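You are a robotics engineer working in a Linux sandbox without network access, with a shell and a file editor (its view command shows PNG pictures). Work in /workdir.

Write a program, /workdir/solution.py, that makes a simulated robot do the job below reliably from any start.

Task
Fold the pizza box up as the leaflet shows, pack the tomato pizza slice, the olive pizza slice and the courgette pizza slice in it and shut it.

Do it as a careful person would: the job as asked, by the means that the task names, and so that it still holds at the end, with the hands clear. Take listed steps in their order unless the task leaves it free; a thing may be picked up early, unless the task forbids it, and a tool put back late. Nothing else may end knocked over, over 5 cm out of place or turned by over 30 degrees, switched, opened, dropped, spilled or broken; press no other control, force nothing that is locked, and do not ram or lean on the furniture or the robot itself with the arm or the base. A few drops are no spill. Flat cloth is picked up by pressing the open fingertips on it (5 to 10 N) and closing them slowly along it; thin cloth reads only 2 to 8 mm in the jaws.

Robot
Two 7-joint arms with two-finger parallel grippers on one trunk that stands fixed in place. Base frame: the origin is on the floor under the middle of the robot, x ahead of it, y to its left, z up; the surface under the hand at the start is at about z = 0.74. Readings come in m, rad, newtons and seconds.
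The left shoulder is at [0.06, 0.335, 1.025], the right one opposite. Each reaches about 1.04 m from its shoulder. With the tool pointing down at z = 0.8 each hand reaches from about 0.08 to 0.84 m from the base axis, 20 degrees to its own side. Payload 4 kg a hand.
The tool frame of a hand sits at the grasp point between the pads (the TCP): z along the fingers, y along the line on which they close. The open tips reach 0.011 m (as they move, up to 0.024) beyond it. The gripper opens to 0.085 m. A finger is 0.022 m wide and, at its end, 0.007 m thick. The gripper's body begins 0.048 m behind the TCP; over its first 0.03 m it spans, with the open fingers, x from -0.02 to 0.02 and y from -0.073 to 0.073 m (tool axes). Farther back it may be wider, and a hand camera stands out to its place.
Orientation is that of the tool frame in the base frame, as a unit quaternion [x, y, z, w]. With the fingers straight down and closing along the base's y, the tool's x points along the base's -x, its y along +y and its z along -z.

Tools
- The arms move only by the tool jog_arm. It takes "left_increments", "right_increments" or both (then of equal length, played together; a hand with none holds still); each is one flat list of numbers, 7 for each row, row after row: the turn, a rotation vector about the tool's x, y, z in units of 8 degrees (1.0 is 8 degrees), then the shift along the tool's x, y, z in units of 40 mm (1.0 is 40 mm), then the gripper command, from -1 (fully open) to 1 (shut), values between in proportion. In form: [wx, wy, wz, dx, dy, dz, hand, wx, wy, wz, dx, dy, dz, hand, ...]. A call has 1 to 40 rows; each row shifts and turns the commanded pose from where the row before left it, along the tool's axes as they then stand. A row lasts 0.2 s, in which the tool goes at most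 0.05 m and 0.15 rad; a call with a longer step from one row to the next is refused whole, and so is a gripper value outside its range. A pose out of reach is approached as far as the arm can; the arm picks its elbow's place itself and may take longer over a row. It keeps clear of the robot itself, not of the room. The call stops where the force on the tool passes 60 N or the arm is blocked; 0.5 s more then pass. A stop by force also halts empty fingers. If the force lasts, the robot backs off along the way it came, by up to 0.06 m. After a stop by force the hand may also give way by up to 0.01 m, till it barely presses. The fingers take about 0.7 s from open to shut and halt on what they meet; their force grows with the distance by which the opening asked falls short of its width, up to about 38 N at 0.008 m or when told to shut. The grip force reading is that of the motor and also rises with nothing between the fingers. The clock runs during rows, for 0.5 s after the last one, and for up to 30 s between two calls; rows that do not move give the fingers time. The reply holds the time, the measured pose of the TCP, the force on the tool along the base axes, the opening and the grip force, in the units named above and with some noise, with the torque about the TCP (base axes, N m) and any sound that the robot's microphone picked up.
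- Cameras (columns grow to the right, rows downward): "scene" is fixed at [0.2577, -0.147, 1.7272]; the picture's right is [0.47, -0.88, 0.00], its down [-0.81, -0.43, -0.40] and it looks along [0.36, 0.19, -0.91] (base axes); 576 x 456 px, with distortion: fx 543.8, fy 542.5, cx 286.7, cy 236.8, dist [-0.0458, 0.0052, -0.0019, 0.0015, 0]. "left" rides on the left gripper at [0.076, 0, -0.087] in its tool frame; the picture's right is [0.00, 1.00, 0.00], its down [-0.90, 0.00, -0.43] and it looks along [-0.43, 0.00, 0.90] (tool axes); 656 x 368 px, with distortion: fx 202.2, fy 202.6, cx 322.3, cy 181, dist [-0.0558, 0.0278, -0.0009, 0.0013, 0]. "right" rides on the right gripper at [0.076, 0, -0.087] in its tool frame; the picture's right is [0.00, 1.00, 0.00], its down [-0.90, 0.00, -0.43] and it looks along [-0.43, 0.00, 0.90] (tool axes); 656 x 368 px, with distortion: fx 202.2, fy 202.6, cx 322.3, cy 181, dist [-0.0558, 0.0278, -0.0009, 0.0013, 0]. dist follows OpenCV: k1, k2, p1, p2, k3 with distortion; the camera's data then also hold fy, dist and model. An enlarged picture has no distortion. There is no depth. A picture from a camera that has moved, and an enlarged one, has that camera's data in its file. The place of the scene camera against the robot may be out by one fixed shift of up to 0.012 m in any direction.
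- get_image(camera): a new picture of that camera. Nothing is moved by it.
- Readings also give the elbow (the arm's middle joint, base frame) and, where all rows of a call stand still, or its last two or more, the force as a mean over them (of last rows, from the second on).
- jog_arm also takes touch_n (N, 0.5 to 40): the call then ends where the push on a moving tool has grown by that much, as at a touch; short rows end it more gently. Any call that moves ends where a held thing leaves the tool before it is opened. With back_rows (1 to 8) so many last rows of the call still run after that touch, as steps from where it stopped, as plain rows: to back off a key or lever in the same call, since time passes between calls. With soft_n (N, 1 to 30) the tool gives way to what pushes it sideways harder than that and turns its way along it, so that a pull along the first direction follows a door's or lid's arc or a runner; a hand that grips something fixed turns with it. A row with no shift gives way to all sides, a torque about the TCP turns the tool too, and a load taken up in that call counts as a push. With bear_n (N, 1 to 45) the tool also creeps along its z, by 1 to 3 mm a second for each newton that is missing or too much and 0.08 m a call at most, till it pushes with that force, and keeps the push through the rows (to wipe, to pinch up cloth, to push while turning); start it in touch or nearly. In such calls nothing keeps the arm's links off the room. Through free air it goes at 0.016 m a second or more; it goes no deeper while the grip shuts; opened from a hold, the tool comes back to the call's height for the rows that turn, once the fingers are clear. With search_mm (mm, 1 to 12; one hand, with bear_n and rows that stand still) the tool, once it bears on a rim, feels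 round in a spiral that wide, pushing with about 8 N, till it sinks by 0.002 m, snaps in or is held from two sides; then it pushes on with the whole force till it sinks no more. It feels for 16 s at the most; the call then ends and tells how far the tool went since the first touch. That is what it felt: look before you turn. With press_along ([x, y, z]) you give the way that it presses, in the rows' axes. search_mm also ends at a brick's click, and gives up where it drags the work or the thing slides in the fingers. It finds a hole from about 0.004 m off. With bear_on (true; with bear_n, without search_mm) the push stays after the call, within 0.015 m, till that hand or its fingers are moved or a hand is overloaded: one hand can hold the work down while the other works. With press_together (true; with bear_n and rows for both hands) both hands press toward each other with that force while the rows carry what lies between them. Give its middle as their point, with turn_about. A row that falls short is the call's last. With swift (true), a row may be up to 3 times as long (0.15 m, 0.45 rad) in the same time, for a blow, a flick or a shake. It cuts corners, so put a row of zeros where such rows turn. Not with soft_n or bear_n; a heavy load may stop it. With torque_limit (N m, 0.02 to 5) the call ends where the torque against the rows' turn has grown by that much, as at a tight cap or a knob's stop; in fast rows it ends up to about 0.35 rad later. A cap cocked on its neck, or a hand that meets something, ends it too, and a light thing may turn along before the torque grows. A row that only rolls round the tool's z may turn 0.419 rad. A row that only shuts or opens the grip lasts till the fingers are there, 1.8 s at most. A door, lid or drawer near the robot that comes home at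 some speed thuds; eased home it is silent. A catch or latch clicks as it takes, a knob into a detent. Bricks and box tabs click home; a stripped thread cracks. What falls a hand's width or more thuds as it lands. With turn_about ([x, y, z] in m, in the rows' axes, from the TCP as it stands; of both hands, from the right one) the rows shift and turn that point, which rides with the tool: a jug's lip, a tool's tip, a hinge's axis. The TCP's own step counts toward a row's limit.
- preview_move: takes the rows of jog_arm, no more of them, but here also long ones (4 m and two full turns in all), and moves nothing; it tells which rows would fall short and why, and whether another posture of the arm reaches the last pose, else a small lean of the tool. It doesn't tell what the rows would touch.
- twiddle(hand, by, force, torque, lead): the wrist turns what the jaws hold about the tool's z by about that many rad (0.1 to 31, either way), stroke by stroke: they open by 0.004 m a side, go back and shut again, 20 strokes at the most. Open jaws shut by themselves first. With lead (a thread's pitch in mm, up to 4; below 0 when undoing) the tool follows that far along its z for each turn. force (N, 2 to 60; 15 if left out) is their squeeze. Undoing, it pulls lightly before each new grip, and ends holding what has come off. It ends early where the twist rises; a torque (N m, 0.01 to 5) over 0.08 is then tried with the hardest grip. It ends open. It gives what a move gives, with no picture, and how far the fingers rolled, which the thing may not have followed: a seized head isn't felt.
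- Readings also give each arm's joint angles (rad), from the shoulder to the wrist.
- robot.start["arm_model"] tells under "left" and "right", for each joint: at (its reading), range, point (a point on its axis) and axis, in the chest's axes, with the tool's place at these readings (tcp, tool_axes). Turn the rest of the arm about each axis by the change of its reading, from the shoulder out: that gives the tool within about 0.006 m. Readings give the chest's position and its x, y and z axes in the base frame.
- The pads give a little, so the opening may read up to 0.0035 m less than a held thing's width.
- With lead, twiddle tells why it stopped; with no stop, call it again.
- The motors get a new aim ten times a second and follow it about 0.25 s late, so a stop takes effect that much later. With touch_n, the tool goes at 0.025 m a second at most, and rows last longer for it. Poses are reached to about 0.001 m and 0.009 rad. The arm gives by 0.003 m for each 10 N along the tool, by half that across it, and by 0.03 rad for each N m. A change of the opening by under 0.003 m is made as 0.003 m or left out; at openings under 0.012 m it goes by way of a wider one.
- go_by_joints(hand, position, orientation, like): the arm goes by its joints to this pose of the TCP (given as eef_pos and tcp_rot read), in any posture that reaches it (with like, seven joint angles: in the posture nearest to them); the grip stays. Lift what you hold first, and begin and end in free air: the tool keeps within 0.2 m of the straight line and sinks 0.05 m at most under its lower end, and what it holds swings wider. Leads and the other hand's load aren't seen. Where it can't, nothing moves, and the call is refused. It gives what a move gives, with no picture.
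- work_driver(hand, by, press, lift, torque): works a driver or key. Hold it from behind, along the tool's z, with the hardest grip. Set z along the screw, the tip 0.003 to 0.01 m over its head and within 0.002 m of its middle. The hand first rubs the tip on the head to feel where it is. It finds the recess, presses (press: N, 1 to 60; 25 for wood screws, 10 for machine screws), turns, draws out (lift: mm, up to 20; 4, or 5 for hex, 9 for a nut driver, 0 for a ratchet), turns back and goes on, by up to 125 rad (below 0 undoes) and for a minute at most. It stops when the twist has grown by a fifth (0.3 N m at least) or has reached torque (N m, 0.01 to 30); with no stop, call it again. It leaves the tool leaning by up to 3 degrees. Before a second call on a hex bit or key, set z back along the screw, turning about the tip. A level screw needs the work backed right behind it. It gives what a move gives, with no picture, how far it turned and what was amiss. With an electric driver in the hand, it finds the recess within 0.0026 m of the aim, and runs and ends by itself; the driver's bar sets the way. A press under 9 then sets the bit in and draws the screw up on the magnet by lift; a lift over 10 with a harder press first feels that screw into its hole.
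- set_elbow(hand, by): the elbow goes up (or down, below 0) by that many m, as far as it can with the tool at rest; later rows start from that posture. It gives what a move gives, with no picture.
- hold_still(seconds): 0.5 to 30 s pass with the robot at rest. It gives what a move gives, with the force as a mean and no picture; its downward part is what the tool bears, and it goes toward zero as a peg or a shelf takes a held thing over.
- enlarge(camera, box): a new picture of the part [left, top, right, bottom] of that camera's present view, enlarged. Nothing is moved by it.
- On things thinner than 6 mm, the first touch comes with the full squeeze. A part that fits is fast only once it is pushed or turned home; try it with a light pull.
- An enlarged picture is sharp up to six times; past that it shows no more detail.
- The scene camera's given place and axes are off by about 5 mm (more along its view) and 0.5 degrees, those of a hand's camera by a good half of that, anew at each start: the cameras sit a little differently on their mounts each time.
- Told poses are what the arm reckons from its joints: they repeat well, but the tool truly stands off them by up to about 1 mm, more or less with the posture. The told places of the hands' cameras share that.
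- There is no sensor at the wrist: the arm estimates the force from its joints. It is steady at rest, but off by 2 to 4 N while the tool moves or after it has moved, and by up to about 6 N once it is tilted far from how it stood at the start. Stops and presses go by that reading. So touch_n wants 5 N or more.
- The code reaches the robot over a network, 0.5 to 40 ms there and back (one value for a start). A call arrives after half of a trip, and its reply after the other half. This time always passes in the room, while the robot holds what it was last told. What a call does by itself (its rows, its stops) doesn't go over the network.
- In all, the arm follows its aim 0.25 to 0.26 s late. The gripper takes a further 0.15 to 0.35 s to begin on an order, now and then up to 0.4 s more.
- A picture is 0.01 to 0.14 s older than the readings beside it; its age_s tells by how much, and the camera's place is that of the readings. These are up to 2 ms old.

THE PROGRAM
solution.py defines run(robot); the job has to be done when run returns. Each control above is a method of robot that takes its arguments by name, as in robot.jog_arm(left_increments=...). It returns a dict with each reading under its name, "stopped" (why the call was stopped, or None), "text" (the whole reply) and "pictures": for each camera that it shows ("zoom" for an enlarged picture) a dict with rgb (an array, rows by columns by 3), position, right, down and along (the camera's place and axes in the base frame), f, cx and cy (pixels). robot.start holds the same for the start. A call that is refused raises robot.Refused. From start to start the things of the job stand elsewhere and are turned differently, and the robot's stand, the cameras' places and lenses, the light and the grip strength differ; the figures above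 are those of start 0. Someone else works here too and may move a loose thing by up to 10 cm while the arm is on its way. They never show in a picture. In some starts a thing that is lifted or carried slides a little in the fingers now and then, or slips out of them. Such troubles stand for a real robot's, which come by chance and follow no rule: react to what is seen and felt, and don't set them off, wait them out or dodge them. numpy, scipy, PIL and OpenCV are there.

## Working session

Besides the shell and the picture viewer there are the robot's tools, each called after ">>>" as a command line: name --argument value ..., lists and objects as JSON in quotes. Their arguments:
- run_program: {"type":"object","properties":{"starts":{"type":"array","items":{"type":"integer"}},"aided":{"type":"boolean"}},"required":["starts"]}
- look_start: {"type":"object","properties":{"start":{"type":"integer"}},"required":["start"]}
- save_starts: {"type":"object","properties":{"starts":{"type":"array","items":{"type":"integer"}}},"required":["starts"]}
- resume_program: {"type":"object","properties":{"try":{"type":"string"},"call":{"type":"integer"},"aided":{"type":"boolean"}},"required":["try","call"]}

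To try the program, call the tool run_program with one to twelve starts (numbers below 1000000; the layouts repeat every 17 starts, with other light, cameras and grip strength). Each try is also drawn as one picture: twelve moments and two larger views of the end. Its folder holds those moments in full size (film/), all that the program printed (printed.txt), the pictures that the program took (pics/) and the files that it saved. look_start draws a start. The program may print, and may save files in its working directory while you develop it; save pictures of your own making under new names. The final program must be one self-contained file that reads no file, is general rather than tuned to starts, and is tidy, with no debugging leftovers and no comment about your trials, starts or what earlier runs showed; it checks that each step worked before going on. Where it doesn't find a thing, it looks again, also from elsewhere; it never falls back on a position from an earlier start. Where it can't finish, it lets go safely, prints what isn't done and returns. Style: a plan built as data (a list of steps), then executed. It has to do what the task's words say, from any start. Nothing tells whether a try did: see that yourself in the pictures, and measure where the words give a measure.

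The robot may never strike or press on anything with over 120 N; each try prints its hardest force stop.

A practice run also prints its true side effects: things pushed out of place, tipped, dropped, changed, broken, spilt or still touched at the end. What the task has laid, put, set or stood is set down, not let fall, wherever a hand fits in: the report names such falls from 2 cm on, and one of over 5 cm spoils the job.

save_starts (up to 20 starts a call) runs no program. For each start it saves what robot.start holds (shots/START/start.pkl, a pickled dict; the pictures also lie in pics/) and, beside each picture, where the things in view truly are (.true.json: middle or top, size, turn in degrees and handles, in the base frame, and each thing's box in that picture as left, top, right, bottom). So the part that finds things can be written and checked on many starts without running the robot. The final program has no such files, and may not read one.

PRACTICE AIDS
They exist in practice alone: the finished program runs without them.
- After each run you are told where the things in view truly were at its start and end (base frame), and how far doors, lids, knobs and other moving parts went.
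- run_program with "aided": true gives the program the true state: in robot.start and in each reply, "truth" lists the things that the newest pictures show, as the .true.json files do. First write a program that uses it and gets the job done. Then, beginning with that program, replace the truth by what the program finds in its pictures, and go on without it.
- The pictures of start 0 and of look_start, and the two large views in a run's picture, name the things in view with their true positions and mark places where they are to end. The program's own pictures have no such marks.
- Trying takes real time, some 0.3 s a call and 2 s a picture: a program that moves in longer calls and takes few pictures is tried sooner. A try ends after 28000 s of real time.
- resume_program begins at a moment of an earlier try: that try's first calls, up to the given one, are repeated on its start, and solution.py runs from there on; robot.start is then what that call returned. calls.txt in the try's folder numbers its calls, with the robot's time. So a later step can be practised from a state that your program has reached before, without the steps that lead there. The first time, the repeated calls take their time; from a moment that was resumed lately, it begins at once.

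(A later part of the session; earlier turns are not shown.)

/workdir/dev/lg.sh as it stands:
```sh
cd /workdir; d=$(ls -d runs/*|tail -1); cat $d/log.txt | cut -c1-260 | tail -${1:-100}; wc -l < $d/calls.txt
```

```bash
cd /workdir; ls dev; cat dev/lib0.py dev/prim.py dev/e33.py
```

```text
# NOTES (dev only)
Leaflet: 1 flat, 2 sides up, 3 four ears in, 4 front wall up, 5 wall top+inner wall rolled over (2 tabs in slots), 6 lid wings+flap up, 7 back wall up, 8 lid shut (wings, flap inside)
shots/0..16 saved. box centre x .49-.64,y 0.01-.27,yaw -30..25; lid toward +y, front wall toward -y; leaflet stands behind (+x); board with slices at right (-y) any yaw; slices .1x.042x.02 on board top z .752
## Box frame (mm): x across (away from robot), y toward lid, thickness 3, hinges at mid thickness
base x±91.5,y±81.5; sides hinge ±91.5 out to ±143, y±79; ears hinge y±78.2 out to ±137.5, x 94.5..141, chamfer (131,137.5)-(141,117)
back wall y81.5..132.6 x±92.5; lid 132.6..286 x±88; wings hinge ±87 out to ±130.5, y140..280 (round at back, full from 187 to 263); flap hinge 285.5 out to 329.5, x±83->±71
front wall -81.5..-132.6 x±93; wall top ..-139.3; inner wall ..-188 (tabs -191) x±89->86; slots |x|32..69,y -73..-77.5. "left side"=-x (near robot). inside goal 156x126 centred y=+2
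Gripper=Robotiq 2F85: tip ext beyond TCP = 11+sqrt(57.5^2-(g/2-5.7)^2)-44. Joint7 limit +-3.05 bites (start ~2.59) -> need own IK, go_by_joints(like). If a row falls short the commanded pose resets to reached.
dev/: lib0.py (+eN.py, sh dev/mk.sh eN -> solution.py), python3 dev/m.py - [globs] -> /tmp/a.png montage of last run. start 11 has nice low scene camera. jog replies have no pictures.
dev/kin.py FK accurate to 0.5mm. Reach pointing down ~730mm from shoulder (60,+-335). Measured TCP includes deflection (contact = pose error; ~2.5N/mm along tool, 1.5 across). closed tip touches table at TCP z=764.0
sh dev/lg.sh prints log.txt of last run (print is redirected). Lifting a flat panel by friction on its edge with 3N fails (only 1.5deg).
e1.py
e10.py
e11.py
e12.py
e13.py
e14.py
e15.py
e16.py
e17.py
e18.py
e19.py
e2.py
e20.py
e21.py
e22.py
e23.py
e24.py
e25.py
e26.py
e27.py
e28.py
e29.py
e3.py
e30.py
e31.py
e32.py
e33.py
e4.py
e5.py
e6.py
e7.py
e8.py
e9.py
kin.py
l.py
lg.sh
lib0.py
m.py
mk.sh
ortho_raw.png
prim.py
import numpy as np, cv2, pickle
from scipy.spatial.transform import Rotation as Rot, Slerp
np.set_printoptions(precision=1,suppress=True,linewidth=200)
_p=print
def print(*a): _p(*a,file=open('log.txt','a'))
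def rz(a): return Rot.from_euler('z',a,degrees=True).as_matrix()
def rx(a): return Rot.from_euler('x',a,degrees=True).as_matrix()
def ry(a): return Rot.from_euler('y',a,degrees=True).as_matrix()
DOWN=np.diag([-1.,1,-1])
class W:
    def __init__(s,robot):
        s.r=robot; s.last=robot.start; s.T={}; s.n=0
        s.upd(robot.start)
        s.cmd={h:s.meas(h) for h in('left','right')}
        if 'CMD' in globals(): s.cmd={h:(np.array(p),np.array(R)) for h,(p,R) in CMD.items()}
        s.g={h:(85 if s.last[h+'_opening']>0.084 else 0 if s.last[h+'_opening']<0.002 else s.last[h+'_opening']*1000) for h in('left','right')}
    def upd(s,r):
        if 'left_eef_pos' in r: s.last=r
        s.now={}
        for t in r.get('truth',[]): s.T[t['name']]=t; s.now[t['name']]=t
    def meas(s,h): return np.array(s.last[h+'_eef_pos'])*1000,Rot.from_quat(s.last[h+'_tcp_rot']).as_matrix()
    def frame(s):
        b=s.T['pizza box']; s.C=np.array(b['centre'])*1000; s.C[2]=740; s.B=rz(b['yaw'])
        pv={'left side':(-91.5,0),'right side':(91.5,0),'front wall':(0,-81.5),'back wall':(0,81.5)}
        A=[(0,0)];Q=[s.C[:2].copy()]
        for k,v in pv.items():
            if 'pizza box '+k in s.now: A.append(v); Q.append(np.array(s.now['pizza box '+k]['pivot'][:2])*1000)
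        if len(A)>3:
            A=np.array(A)@[1,1j];Q=np.array(Q)@[1,1j]; z=np.vdot(A-A.mean(),Q-Q.mean()); z/=abs(z); c=Q.mean()-z*A.mean()
            s.C[:2]=c.real,c.imag; s.B=rz(np.degrees(np.angle(z)))
    def rows(s,h,way,step,rstep):
        p,R=s.cmd[h]; g=s.g[h]; out=[]
        for w in way:
            p1=s.C+s.B@np.array(w[0],float); R1=s.B@w[1]; g=w[2] if len(w)>2 else g
            rv=Rot.from_matrix(R.T@R1).as_rotvec()
            n=int(max(1,np.ceil(np.linalg.norm(p1-p)/step),np.ceil(np.linalg.norm(rv)/rstep)))
            d=(p1-p)/n
            for i in range(n):
                out.append(list(np.degrees(rv/n)/8)+list(R.T@d/40)+[1-2*g/85]); R=R@Rot.from_rotvec(rv/n).as_matrix(); p=p+d
        s.cmd[h]=(p,R); s.g[h]=g
        return out
    def go(s,left=None,right=None,step=35,rstep=0.14,tag='',still=0,**kw):
        rows={h:s.rows(h,w,step,rstep) for h,w in(('left',left),('right',right)) if w}
        n=max(map(len,rows.values()))+still
        for h in rows: rows[h]+=[[0]*6+[rows[h][-1][6]]]*(n-len(rows[h]))
        for i in range(0,n,40):
            r=s.r.jog_arm(**{h+'_increments':[float(x) for row in rows[h][i:i+40] for x in row] for h in rows},**kw); s.upd(r)
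            if r['stopped']: break
        s.show(tag,rows)
        if r['stopped'] and not getattr(s,'lenient',0): raise SystemError('stop')
        if r['stopped']: s.cmd={h:s.meas(h) for h in('left','right')}
        for h in rows:
            if np.linalg.norm(s.meas(h)[0]-s.cmd[h][0])>45: print('RESET',h); s.cmd[h]=s.meas(h)
        return r
    def show(s,tag,hands=('left','right')):
        r=s.last; o=f"{r['clock']:.0f} {tag} "
        f=lambda v:','.join(f'{x:.1f}' for x in v)
        for h in hands:
            p,R=s.meas(h); e=s.B.T@(p-s.cmd[h][0]); ra=np.degrees(Rot.from_matrix(R.T@s.cmd[h][1]).magnitude())
            o+=f"{h[0]}: e{f(e)}"+(f" r{ra:.1f}" if ra>.7 else '')+f" F{f(s.B.T@r[h+'_ft_force'])} "+(f"o{r[h+'_opening']*1000:.1f}/{r[h+'_finger_force']} " if .001<r[h+'_opening']<.084 else '')
        if r['stopped']: o+=' STOP '+str(r['stopped'])
        for k in r:
            if not any(x in k for x in('left','right','chest','truth','pictures','text','clock','stop','arm_model')): o+=f' {k}={r[k]}'
        print(o,s.ang())
        pickle.dump((tag,{k:v for k,v in r.items() if k not in('pictures','text','truth')},dict(s.cmd)),open('data.pkl','ab'))
    def ang(s):
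        b=s.now.get('pizza box'); d={''.join(w[0] for w in k.split()[2:]):round(t['now'],1) if abs(t['now'])>.4 else 0 for k,t in sorted(s.now.items()) if 'now' in t}
        if b: d['box']=f"{b['centre'][0]*1000:.0f},{b['centre'][1]*1000:.0f},{b['yaw']},{b['tilt']}"
        if not hasattr(s,'old'): s.old={}
        o=' '.join(f'{k}={v}' for k,v in d.items() if s.old.get(k,0)!=v); s.old.update(d); return '| '+o
    def pic(s,cam,name,at=None,size=400):
        if at is None: r=s.r.get_image(camera=cam); p=r['pictures'][cam]
        else:
            if not hasattr(s,'sc'): s.sc=s.r.get_image(camera='scene')['pictures']['scene']
            c=s.sc; D=(s.C+s.B@np.array(at,float))/1000-c['position']; z=D@c['along']
            u=c['f']*(D@c['right'])/z+c['cx']; v=c['f']*(D@c['down'])/z+c['cy']; w=c['f']*size/2000/z
            r=s.r.enlarge(camera='scene',box=[int(max(0,u-w)),int(max(0,v-w*.79)),int(min(576,u+w)),int(min(456,v+w*.79))]); p=r['pictures']['zoom']
        s.upd(r); s.n+=1
        cv2.imwrite(f'p{s.n:02d}_{name}.png',cv2.cvtColor(p['rgb'],cv2.COLOR_RGB2BGR))
        pickle.dump((p,{k:v for k,v in s.last.items() if k!='pictures'},s.T),open(f'p{s.n:02d}_{name}.pkl','wb'))
def tip(p,R,g=0,ext=24):
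    return (np.array(p,float)-R[:,2]*ext,R,g)
def joints(w,h,pose,pick=None):
    K=Kin(MODEL,h)
    p=w.C+w.B@pose[0]; R=w.B@pose[1]; sg=1 if h=='left' else -1
    def sc(q):
        P=K.fk(q)[2]; d=P[5]-P[1]; n=np.cross([0,0,1],d); n/=np.linalg.norm(n)
        return min(K.margin(q),0.6)+0.15*min(3.05-abs(q[6]),2)+0.15*min(3.05-abs(q[4]),1.5)+min(0,sg*(P[3]-P[1])@n)/200+min(0,P[3][2]-1050)/200
    q=max(K.postures(p,R,60),key=sc)
    r=w.r.go_by_joints(hand=h,position=list(p/1000),orientation=list(Rot.from_matrix(R).as_quat()),like=list(q)); w.upd(r); w.cmd[h]=(p,R)
    w.show('joints',[h])
def ext(g): return 11+np.sqrt(57.5**2-(g/2-5.7)**2)-44
def fing(p,R,g,side):
    return (np.array(p,float)-R[:,2]*ext(g)-side*R[:,1]*g/2,R,g)
Z=np.array([0,0,1.])
def sc(a): t=np.radians(a); return np.sin(t),np.cos(t)
def wait(w,t,h=[]): w.upd(w.r.hold_still(seconds=t)); w.show(f'wait{t}',h)
def hold(w,h,xy,R,depth,z0=6,g=0):
    P=lambda z,d=(0,0):(lambda t:(t[0],t[1],g))(tip([xy[0]+d[0],xy[1]+d[1],z],R,ext=ext(g)))
    w.go(**{h:[P(z0+10)]},tag='h.above',still=2); F0=w.B.T@w.last[h+'_ft_force']
    w.go(**{h:[P(z0-depth)]},step=5,still=2,tag='h.press'); F=w.B.T@w.last[h+'_ft_force']-F0
    d=F[:2]*0.42
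    w.go(**{h:[P(z0-depth,d)]},still=2,tag='h.even'); w.frame()
    p=w.B.T@(w.cmd[h][0]-w.C)
    return lambda v=(0,0,0):[(p+v,R,g)]
def unhold(w,h,up=60):
    p,R=w.meas(h); p=w.B.T@(p-w.C); R=w.B.T@w.cmd[h][1]
    w.go(**{h:[(p+[0,0,3],R),(p+[0,0,up],R)]},step=15,tag='unhold'); w.frame()
def lift(w,h,hh,H,O,u,L,R,ax,A,half=11):
    O=np.array(O,float);u=np.array(u,float)
    T=lambda a,z:tip(O+u*(a+half)+Z*z,R)
    def P(a,d): s,c=sc(a); return T((L-d)*c,(L-d)*s-2+3*min(a/3,1))
    w.go(**{h:[T(L+8,90),T(L+8,8)]},tag='p.above')
    w.go(**{h:[T(L+8,-2)]},step=5,tag='p.down')
    w.go(**{h:[P(0,ax)],hh:H(u*ax)},step=5,tag='p.in',still=2)
    for B in (A[:len(A)//2],A[len(A)//2:]):
        w.go(**{h:[P(a,ax) for a in B],hh:[H(u*ax*sc(a)[1])[0] for a in B]},step=16,tag='p.lift',still=2)
    w.go(**{h:[P(A[-1]*.75,4),P(A[-1]*.5,0),T(L+5,12),T(L+5,3)],hh:H()},step=6,tag='p.rel',still=2)
    return T
def panel(w,h,hh,H,O,u,L,R,over,dw,ax=9):
    T=lift(w,h,hh,H,O,u,L,R,ax,list(range(2,20,2))+list(range(20,51,3)))
    w.go(**{h:[T(L*sc(a)[1]-2,max(3,L*sc(a)[0]-16)) for a in (20,30,40,50,60,70,80)]},step=8,tag='p.80',still=2)
    def Q(o,r=L-11): s,c=sc(o); return T(r*c+1.5*s,1.5+r*s-1.5*c)
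    for d in dw:
        w.go(**{h:[Q(a) for a in list(range(80,over,12))+[over]]},step=12,tag=f'over{over}',still=2)
        wait(w,d)
        w.go(**{h:[Q(a) for a in range(over,70,-12)]+[T(28,L-18)]},step=12,tag='back',still=2)
    w.go(**{h:[T(35,100)]},tag='p.up'); w.frame()
def ear(w,h,sx,sy,R,gend=13,dw=0):
    g=60; z=25
    def G(x,y,z=z,g=g): return (np.array([sx*(x+30),sy*(y+11),z])-R[:,2]*ext(g),R,g)
    def E(a,r=40):
        s,c=sc(a); return G(100-r*s+1.5*c+14*max(0,min(1,(90-a)/30)),78.2+r*c+1.5*s+2)
    w.go(**{h:[G(130,112,100),G(130,112)]},tag='e.start')
    w.go(**{h:[E(a) for a in range(0,121,15)]+[G(57,42)]},step=12,tag='e.sweep',still=2)
    w.go(**{h:[G(57,42,g=gend)]},tag='e.pinch',still=5)
    if dw: wait(w,dw)
    w.go(**{h:[G(57,42)]},tag='e.open',still=4)
    w.go(**{h:[E(a) for a in (120,100,80,65)]},step=14,tag='e.back',still=2)
    p=E(65)
    w.go(**{h:[(p[0]+[0,0,75],R,g)]},tag='e.up')
FING=np.array([(sx*w_,sy*b,-h) for h,w_,b in [(h,11,np.interp(h,[0,10,30,50],[7,13,14,30])) for h in range(0,51,2)] for sx in(1,-1) for sy in(1,-1)])
def ear2(w,h,sx,sy,R,a0=-45,a1=170,dw=0):
    Fp=FING@R.T; zl=Fp[:,2].min()
    def E(a,gap=0,up=0):
        s,c=sc(a); d=np.array([-sx*s,sy*c,0]); n=np.array([sx*c,sy*s,0])
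        z=np.interp(a,[100,150],[28,12])-zl; r=np.interp(a,[100,150],[36,46])
        P=Fp[Fp[:,2]+z<=51]
        return tip(np.array([sx*91.5,sy*78.2,z+up])+d*r+n*(1.5+gap-(P@n).min()),R)
    w.go(**{h:[E(a0,6,70),E(a0,6)]},tag='e.start')
    w.go(**{h:[E(a) for a in range(a0,121,15)]},step=12,tag='e.120',still=2)
    w.go(**{h:[E(a) for a in (135,150,160,a1)]},step=8,tag='e.over',still=2)
    if dw: wait(w,dw)
    w.go(**{h:[E(a) for a in (160,150,135,120,105,90,75)]+[E(75,4,60)]},step=12,tag='e.back',still=2)
def nudge(w,h,sx,y,R,x=90.5):
    Fp=FING@R.T; n=np.array([sx,0,0]); z=36-Fp[:,2].min(); P=Fp[Fp[:,2]+z<=52]
    N=lambda x,up=0: tip(np.array([0,y,z+up])+n*(x-(P@n).min()),R)
    w.go(**{h:[N(115,60),N(115)]},tag='n.start')
    w.go(**{h:[N(x)]},step=6,tag='n.in',still=2)
    w.go(**{h:[N(112),N(112,60)]},step=10,tag='n.out',still=2)
def front(w,H):
    R=rz(90)@DOWN
    joints(w,'right',tip([0,-210,100],R))
    T=lift(w,'right','left',H,[0,-132.6,0],[0,-1,0],55.4,R,9,list(range(2,20,2))+list(range(20,51,3)))
    T=lambda a,z:tip([0,-81.5-a-11,z],R)
    def P(a,ch): s,c=sc(a); return T(ch*c,max(3,ch*s-16))
    w.go(right=[P(*a) for a in [(8,104),(14,102),(20,101),(30,100),(40,99),(50,98),(60,97),(70,96)]],step=6,tag='f70',still=2)
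    w.go(right=[T(15,80),T(-8,80)],step=6,tag='f.90',still=2)
    w.go(right=[T(60,70),T(100,70)],step=8,tag='f.rel',still=2)
def roll(w):
    def C(y,z,lam):
        R=rx(lam)@ry(-20)@rz(90)@DOWN; s,c=sc(lam)
        return tip([10,y+11*c-2.4*s,z+11*s+2.4*c],R)
    joints(w,'right',C(-200,75,20))
    P=[[(-190,55,20),(-150,58,20),(-125,70,20),(-95,82,20),(-70,83,20)],[(-57,78,20),(-48,71,20)],[(-52,65,20)],[(-53,58,20),(-53,52,20)],[(-55,40,20)],[(-58,32,20)],[(-63,26,10)],[(-69,22,0)],[(-73,20,0)],[(-77,19,0)],[(-81,18,-2)]]
    for i,Q in enumerate(P):
        r=w.go(right=[C(*q) for q in Q],step=8 if i==0 else 4,rstep=.05,tag=f'r{Q[-1]}',still=2)
        for l in w.last['text'].split('\n'):
            if 'ound' in l or 'lick' in l: print(l)
        if i in(3,5,7,10): w.pic('scene','b',[0,-70,40],260)
        if r['stopped']: break
    w.go(right=[C(-50,25,0),C(-50,90,0)],step=6,tag='rel',still=2)
    w.pic('scene','b',[0,-70,40],260)
def comp(w,h):
    t,R,P,A=Kin(MODEL,h).fk(np.array(w.last[h+'_joint angles']))
    J=np.cross(A,t-P).T/1000; Jt=np.cross(A,t+R[:,2]*24-P).T/1000
    return w.B.T@(J@np.diag([1.12,1.1,.88,1.07,4.1,3.1,3.1])@Jt.T+.29*np.outer(R[:,2],R[:,2]))@w.B
def hold2(w,h,xy,R,F,z0):
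    w.go(**{h:[tip([*xy,z0+12],R),tip([*xy,z0+1],R)]},tag='h.near')
    C=comp(w,h); F=min(F,27/np.linalg.norm(C[:,2])); p=tip([*xy,z0],R)[0]
    H=lambda f=np.zeros(3):[(p-C@(Z*F+f),R,0)]
    w.go(**{h:H()},step=6,still=2,tag=f'h.press{F:.0f}'); w.frame()
    w.H=(h,H)
def unhold2(w,h,up=90): unhold(w,h,up)
def lift2(w,h,O,u,L,R,F,A,half=11,Fz=3):
    O=np.array(O,float);u=np.array(u,float)
    T=lambda a,z:tip(O+u*(a+half)+Z*z,R)
    w.go(**{h:[T(L+8,90),T(L+8,8)]},tag='p.above')
    w.go(**{h:[T(L+8,-2)]},step=5,tag='p.down')
    C=comp(w,h)
    def P(a,f): s,c=sc(a); p=T(L*c,L*s); k=min(a/3,1); return (p[0]-C@(f*(u*c+Z*s)+Fz*(u*s-Z*c)*k+Z*4*(1-k)),R)
    hh,H=w.H; k=max(0,F-6)
    w.go(**{h:[P(0,F)],hh:H(-u*k)},step=5,tag='p.in',still=2)
    for B in (A[:len(A)//2],A[len(A)//2:]):
        w.go(**{h:[P(a,F) for a in B],hh:[H(-u*k*sc(a)[1])[0] for a in B]},step=16,tag='p.lift',still=2)
    w.go(**{h:[P(A[-1]*.75,F*.5),P(A[-1]*.5,0),T(L+5,12),T(L+5,3)],hh:H()},step=6,tag='p.rel',still=2)
    return T
def panel2(w,h,O,u,L,R,over,dw,F=15):
    T=lift2(w,h,O,u,L,R,F,list(range(2,20,2))+list(range(20,51,3)))
    w.go(**{h:[T(L*sc(a)[1]-2,max(3,L*sc(a)[0]-16)) for a in (20,30,40,50,60,70,80)]},step=8,tag='p.80',still=2)
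    def Q(o,r=L-11): s,c=sc(o); return T(r*c+1.5*s,1.5+r*s-1.5*c)
    w.go(**{h:[Q(a) for a in list(range(80,over,12))+[over]]},step=12,tag=f'over{over}',still=2)
    wait(w,dw,['left','right'])
    w.go(**{h:[Q(a) for a in range(over,70,-12)]+[T(28,L-18)]},step=12,tag='back',still=2)
    w.go(**{h:[T(35,100)]},tag='p.up'); w.frame()
def run(robot):
    w=W(robot); w.frame()
    p,RH=w.cmd['right']; p=w.B.T@(p-w.C); RH=w.B.T@RH; CH=comp(w,'right')
    H=lambda f=np.zeros(3):[(p-CH@f,RH,0)]
    O=np.array([-91.5,-5,0]);u=np.array([-1.,0,0]);L=51.5;h='left'
    def ang(): return w.T['pizza box left side']['now']
    for F,t,Fz in ((15,0,4),(9,0,4),(22,0,8),(15,4,6)):
        R=ry(-t)@DOWN
        T=lambda a,z:tip(O+u*a+Z*(z+22*np.sin(np.radians(t)))+11*R[:,0],R)
        w.go(left=[T(L+8,30),T(L+8,8)],right=H()); w.go(left=[T(L+8,-2)],step=5,tag=f'== F{F} t{t}',still=2); C=comp(w,h)
        P=lambda z,f=F:(T(L,z)[0]-C@(f*u),R)
        w.go(left=[P(-Fz*C[2,2])],right=H(-u*max(0,F-6)),step=5,tag='in',still=2)
        for z in (0,1,2,3,4,6,8):
            w.go(left=[P(z)],still=1,tag=f'z{z}')
            m=w.B.T@(w.meas(h)[0]+24*w.meas(h)[1][:,2]+11*w.meas(h)[1][:,0]-w.C); print('   corner',m,ang())
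            if m[0]>-139: break
        w.go(left=[T(L+8,6)],right=H(),step=5,still=2,tag='off'); w.frame()
```

>>> resume_program --try "046_start28" --call 26 --aided true

```text
start 28: the program ran to its end; ended at 130 s after 44 calls; force stops 0; side effects: pizza box is still touched; picture: runs/047_start28/film.png
truly, at the start (base frame, m): pizza box middle [0.589, 0.225, 0.741], turned 0.0 degrees; tomato pizza slice middle [0.524, -0.095, 0.762], turned -154.0 degrees; pizza box inside top [0.589, 0.227, 0.743], turned 0.0 degrees; olive pizza slice middle [0.555, -0.167, 0.762], turned -160.0 degrees; courgette pizza slice middle [0.585, -0.239, 0.762], turned -160.0 degrees; pizza box left side middle [0.472, 0.225, 0.741], turned to 0.0 degrees (shut 90.0, open 0.0); pizza box left front ear middle [0.473, 0.117, 0.741], turned to -0.0 degrees (shut 90.0, open 0.0); pizza board middle [0.555, -0.167, 0.746], turned -157.0 degrees; pizza box left back ear middle [0.472, 0.332, 0.741], turned to 0.0 degrees (shut 90.0, open 0.0); pizza box front wall middle [0.59, 0.118, 0.741], turned to -0.0 degrees (shut 90.0, open 0.0); pizza box wall top middle [0.59, 0.089, 0.741], turned to -0.0 degrees (shut 90.0, open 0.0); pizza box inner wall middle [0.59, 0.061, 0.741], turned to -0.0 degrees (shut 90.0, open 0.0); pizza box back wall middle [0.589, 0.333, 0.741], turned to -0.0 degrees (shut 90.0, open 0.0); pizza box left lid wing middle [0.482, 0.438, 0.741], turned to 0.0 degrees (shut 90.0, open 0.0); pizza box right side middle [0.707, 0.226, 0.741], turned to 0.0 degrees (shut 90.0, open 0.0); pizza box right front ear middle [0.707, 0.118, 0.741], turned to -0.0 degrees (shut 90.0, open 0.0)
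truly, at the end (base frame, m): pizza box middle [0.564, 0.239, 0.741], turned 1.0 degrees; tomato pizza slice middle [0.524, -0.095, 0.762], turned -154.0 degrees; pizza box inside top [0.564, 0.241, 0.743], turned 1.0 degrees; olive pizza slice middle [0.555, -0.167, 0.762], turned -160.0 degrees; courgette pizza slice middle [0.585, -0.239, 0.762], turned -160.0 degrees; pizza box left side middle [0.446, 0.237, 0.741], turned to -0.0 degrees (shut 90.0, open 0.0); pizza box front wall middle [0.566, 0.132, 0.742], turned to 0.0 degrees (shut 90.0, open 0.0); pizza box wall top middle [0.567, 0.103, 0.742], turned to -0.0 degrees (shut 90.0, open 0.0); pizza box left front ear middle [0.449, 0.129, 0.742], turned to 0.0 degrees (shut 90.0, open 0.0); pizza box left back ear middle [0.444, 0.343, 0.742], turned to 0.0 degrees (shut 90.0, open 0.0); pizza box inner wall middle [0.568, 0.075, 0.742], turned to 0.0 degrees (shut 90.0, open 0.0); pizza box right side middle [0.681, 0.242, 0.742], turned to 0.0 degrees (shut 90.0, open 0.0); pizza box right front ear middle [0.683, 0.135, 0.742], turned to 0.0 degrees (shut 90.0, open 0.0); pizza box back wall middle [0.561, 0.347, 0.741], turned to 0.0 degrees (shut 90.0, open 0.0); pizza box right back ear middle [0.678, 0.349, 0.742], turned to 0.0 degrees (shut 90.0, open 0.0); pizza box left lid wing middle [0.452, 0.449, 0.742], turned to 0.0 degrees (shut 90.0, open 0.0)
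truly, parts that move: pizza box left side turns from 90 (shut) to 0 (open) degrees: 0 at the start, 0 to 9.5 on the way, -0 at the end; pizza box left front ear turns from 90 (shut) to 0 (open) degrees: -0 at the start, -0 to -0 on the way, 0 at the end; pizza box left back ear turns from 90 (shut) to 0 (open) degrees: 0 at the start, 0 to 0 on the way, 0 at the end; pizza box front wall turns from 90 (shut) to 0 (open) degrees: -0 at the start, -0 to -0 on the way, 0 at the end; pizza box wall top turns from 90 (shut) to 0 (open) degrees: -0 at the start, -0 to -0 on the way, -0 at the end; pizza box inner wall turns from 90 (shut) to 0 (open) degrees: -0 at the start, -0 to -0 on the way, 0 at the end; pizza box back wall turns from 90 (shut) to 0 (open) degrees: -0 at the start, -0 to -0 on the way, 0 at the end; pizza box left lid wing turns from 90 (shut) to 0 (open) degrees: 0 at the start, 0 to 0 on the way, 0 at the end
```

```bash
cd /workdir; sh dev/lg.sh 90
```

```text
82  l: e0.2,0.4,0.3 F-0.1,-0.6,-0.6 r: e5.8,1.6,17.2 r1.2 F-1.0,-1.1,20.7  | box=559,239,2.0,0
83 == F15 t0 l: e0.7,0.9,1.8 F-0.9,-0.4,4.5  | 
85 in l: e-8.3,0.0,0.0 r1.3 F-15.8,0.5,4.0 r: e15.1,-1.2,19.8 r2.2 F8.1,0.7,21.1  | 
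86 z0 l: e-8.2,0.1,-1.5 r1.4 F-15.2,-0.1,-0.7  | 
   corner [-164.3   -4.8    0.5] 0.1
87 z1 l: e-8.2,0.1,-2.5 r1.4 F-15.2,-0.1,-0.7  | 
   corner [-164.3   -4.9    0.5] 0.1
88 z2 l: e-8.1,0.3,-2.4 r1.4 F-15.1,-0.3,-1.0  | ls=1.2
   corner [-164.2   -4.7    1.6] 1.2
89 z3 l: e-8.0,0.2,-2.2 r1.4 F-15.5,-1.0,-1.7  | ls=2.6
   corner [-164.1   -4.8    2.8] 2.6
90 z4 l: e-7.8,0.4,-2.3 r1.4 F-15.1,-0.7,-1.7  | ls=3.7
   corner [-163.9   -4.6    3.7] 3.7
91 z6 l: e-7.9,0.4,-2.0 r1.4 F-15.6,-0.2,-1.9  | ls=5.9
   corner [-164.    -4.5    6. ] 5.9
92 z8 l: e-7.4,0.5,-2.1 r1.4 F-15.7,-0.4,-1.1  | ls=8.6
   corner [-163.5   -4.5    7.9] 8.6
93 off l: e0.9,0.6,0.4 F-0.6,-0.3,-1.0 r: e6.0,1.6,17.0 r1.2 F-1.0,-1.1,20.3  | ls=0.5
94  l: e-0.1,-0.2,0.1 F-0.6,-0.9,0.0 r: e6.0,1.4,17.0 r1.2 F-0.8,-1.0,20.3  | 
96 == F9 t0 l: e0.9,0.5,1.8 F-0.3,0.9,3.5  | 
97 in l: e-4.5,0.3,0.5 r0.9 F-11.0,0.2,3.5 r: e9.0,0.6,17.9 r1.5 F2.2,-1.7,20.4  | ls=0
98 z0 l: e-4.4,0.3,-1.2 r1.0 F-10.7,0.1,0.9  | ls=0.5
   corner [-164.1   -4.6    0.1] 0.5
99 z1 l: e-4.4,0.3,-1.7 r1.0 F-10.5,0.0,-0.2  | ls=1.0
   corner [-164.1   -4.6    0.6] 1.0
100 z2 l: e-4.2,0.4,-1.1 r1.0 F-10.4,-0.3,-0.4  | ls=2.7
   corner [-163.9   -4.5    2.2] 2.7
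101 z3 l: e-4.2,0.5,-1.7 r1.1 F-10.6,-0.3,-0.5  | ls=3.2
   corner [-163.9   -4.4    2.6] 3.2
102 z4 l: e-4.3,0.6,-1.4 r1.1 F-10.8,-0.3,-1.0  | ls=4.7
   corner [-164.    -4.3    3.9] 4.7
103 z6 l: e-4.0,0.6,-1.9 r1.0 F-9.4,-0.1,-1.9  | ls=6.2
   corner [-163.7   -4.3    5.4] 6.2
104 z8 l: e-3.9,0.5,-1.6 r0.8 F-7.8,1.2,-2.5  | ls=8.7
   corner [-163.5   -4.5    7.7] 8.7
105 off l: e0.6,0.6,0.7 F0.3,-1.1,0.1 r: e6.2,1.5,17.0 r1.2 F-0.7,-1.5,20.2  | ls=0
106  l: e0.4,-0.0,0.9 F-0.9,0.1,-0.9 r: e5.7,1.1,17.0 r1.5 F-0.1,-0.8,19.6  | 
108 == F22 t0 l: e0.4,0.7,1.9 F-0.4,1.6,2.3  | 
109 in l: e-12.5,0.1,0.8 r2.0 F-24.7,-0.1,6.5 r: e19.3,-2.5,21.9 r3.1 F11.8,-2.7,22.4  | 
110 z0 l: e-10.0,1.0,-1.9 r1.9 F-19.1,0.7,-0.6  | ls=0.5 box=562,239,2.0,0
   corner [-161.9   -3.8    1.1] 0.5
111 z1 l: e-10.0,1.0,-2.4 r1.7 F-17.4,0.6,-0.8  | ls=1.3
   corner [-161.9   -3.9    1.5] 1.3
112 z2 l: e-10.0,1.1,-2.1 r1.7 F-17.5,0.5,-0.9  | ls=2.5
   corner [-161.9   -3.8    2.8] 2.5
113 z3 l: e-9.9,1.3,-2.0 r1.7 F-17.4,0.3,-1.1  | ls=3.6
   corner [-161.8   -3.6    3.9] 3.6
114 z4 l: e-9.8,1.1,-1.6 r1.7 F-17.4,0.2,-0.1  | ls=5.5
   corner [-161.7   -3.8    5.3] 5.5
115 z6 l: e-9.4,1.4,-1.9 r1.7 F-18.0,0.1,-1.3  | ls=7.2
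   corner [-161.3   -3.5    7. ] 7.2
116 z8 l: e-9.2,1.3,-2.0 r1.7 F-18.9,0.8,-0.3  | ls=9.5
   corner [-161.1   -3.6    8.9] 9.5
118 off l: e0.5,0.5,0.3 F0.5,0.5,-1.0 r: e2.7,2.4,17.2 r1.3 F-3.5,-2.3,20.0  | ls=0
119  l: e-0.1,0.5,0.4 F-0.5,0.2,-0.3 r: e0.8,2.4,17.2 r1.1 F-6.4,-4.1,21.2  | 
120 == F15 t4 l: e0.1,0.3,1.8 F-1.8,0.5,3.2  | 
122 in l: e-6.8,0.5,0.2 r0.9 F-13.1,-0.4,2.8 r: e10.2,-0.2,19.8 r2.0 F1.8,-5.1,22.2  | box=563,239,1.0,0
123 z0 l: e-6.4,0.4,-0.6 r0.8 F-12.3,0.2,-0.5  | ls=1.4
   corner [-162.3   -4.6    1.3] 1.4
124 z1 l: e-6.4,0.4,-1.4 r0.8 F-12.2,0.1,-1.4  | ls=1.7
   corner [-162.3   -4.6    1.5] 1.7
125 z2 l: e-6.1,0.7,-1.3 r0.8 F-11.1,0.2,-1.7  | ls=3.0
   corner [-162.1   -4.3    2.6] 3.0
126 z3 l: e-5.9,0.8,-1.4 r0.9 F-10.8,-0.1,-1.8  | ls=4.3 box=564,239,1.0,0
   corner [-162.    -4.2    3.5] 4.3
126 z4 l: e-5.7,0.7,-1.3 r0.9 F-10.6,0.1,-1.6  | ls=5.6
   corner [-161.8   -4.3    4.6] 5.6
127 z6 l: e-5.7,0.6,-1.7 r0.9 F-10.8,-0.4,-1.9  | ls=7.2
   corner [-161.8   -4.4    6.2] 7.2
128 z8 l: e-5.4,0.7,-1.9 r0.9 F-11.0,-0.4,-2.6  | ls=9.5
   corner [-161.5   -4.3    8. ] 9.5
130 off l: e0.4,0.6,0.8 F-0.4,-0.4,-0.9 r: e1.8,2.3,17.2 r1.1 F-5.5,-4.3,20.3  | ls=0
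70
```

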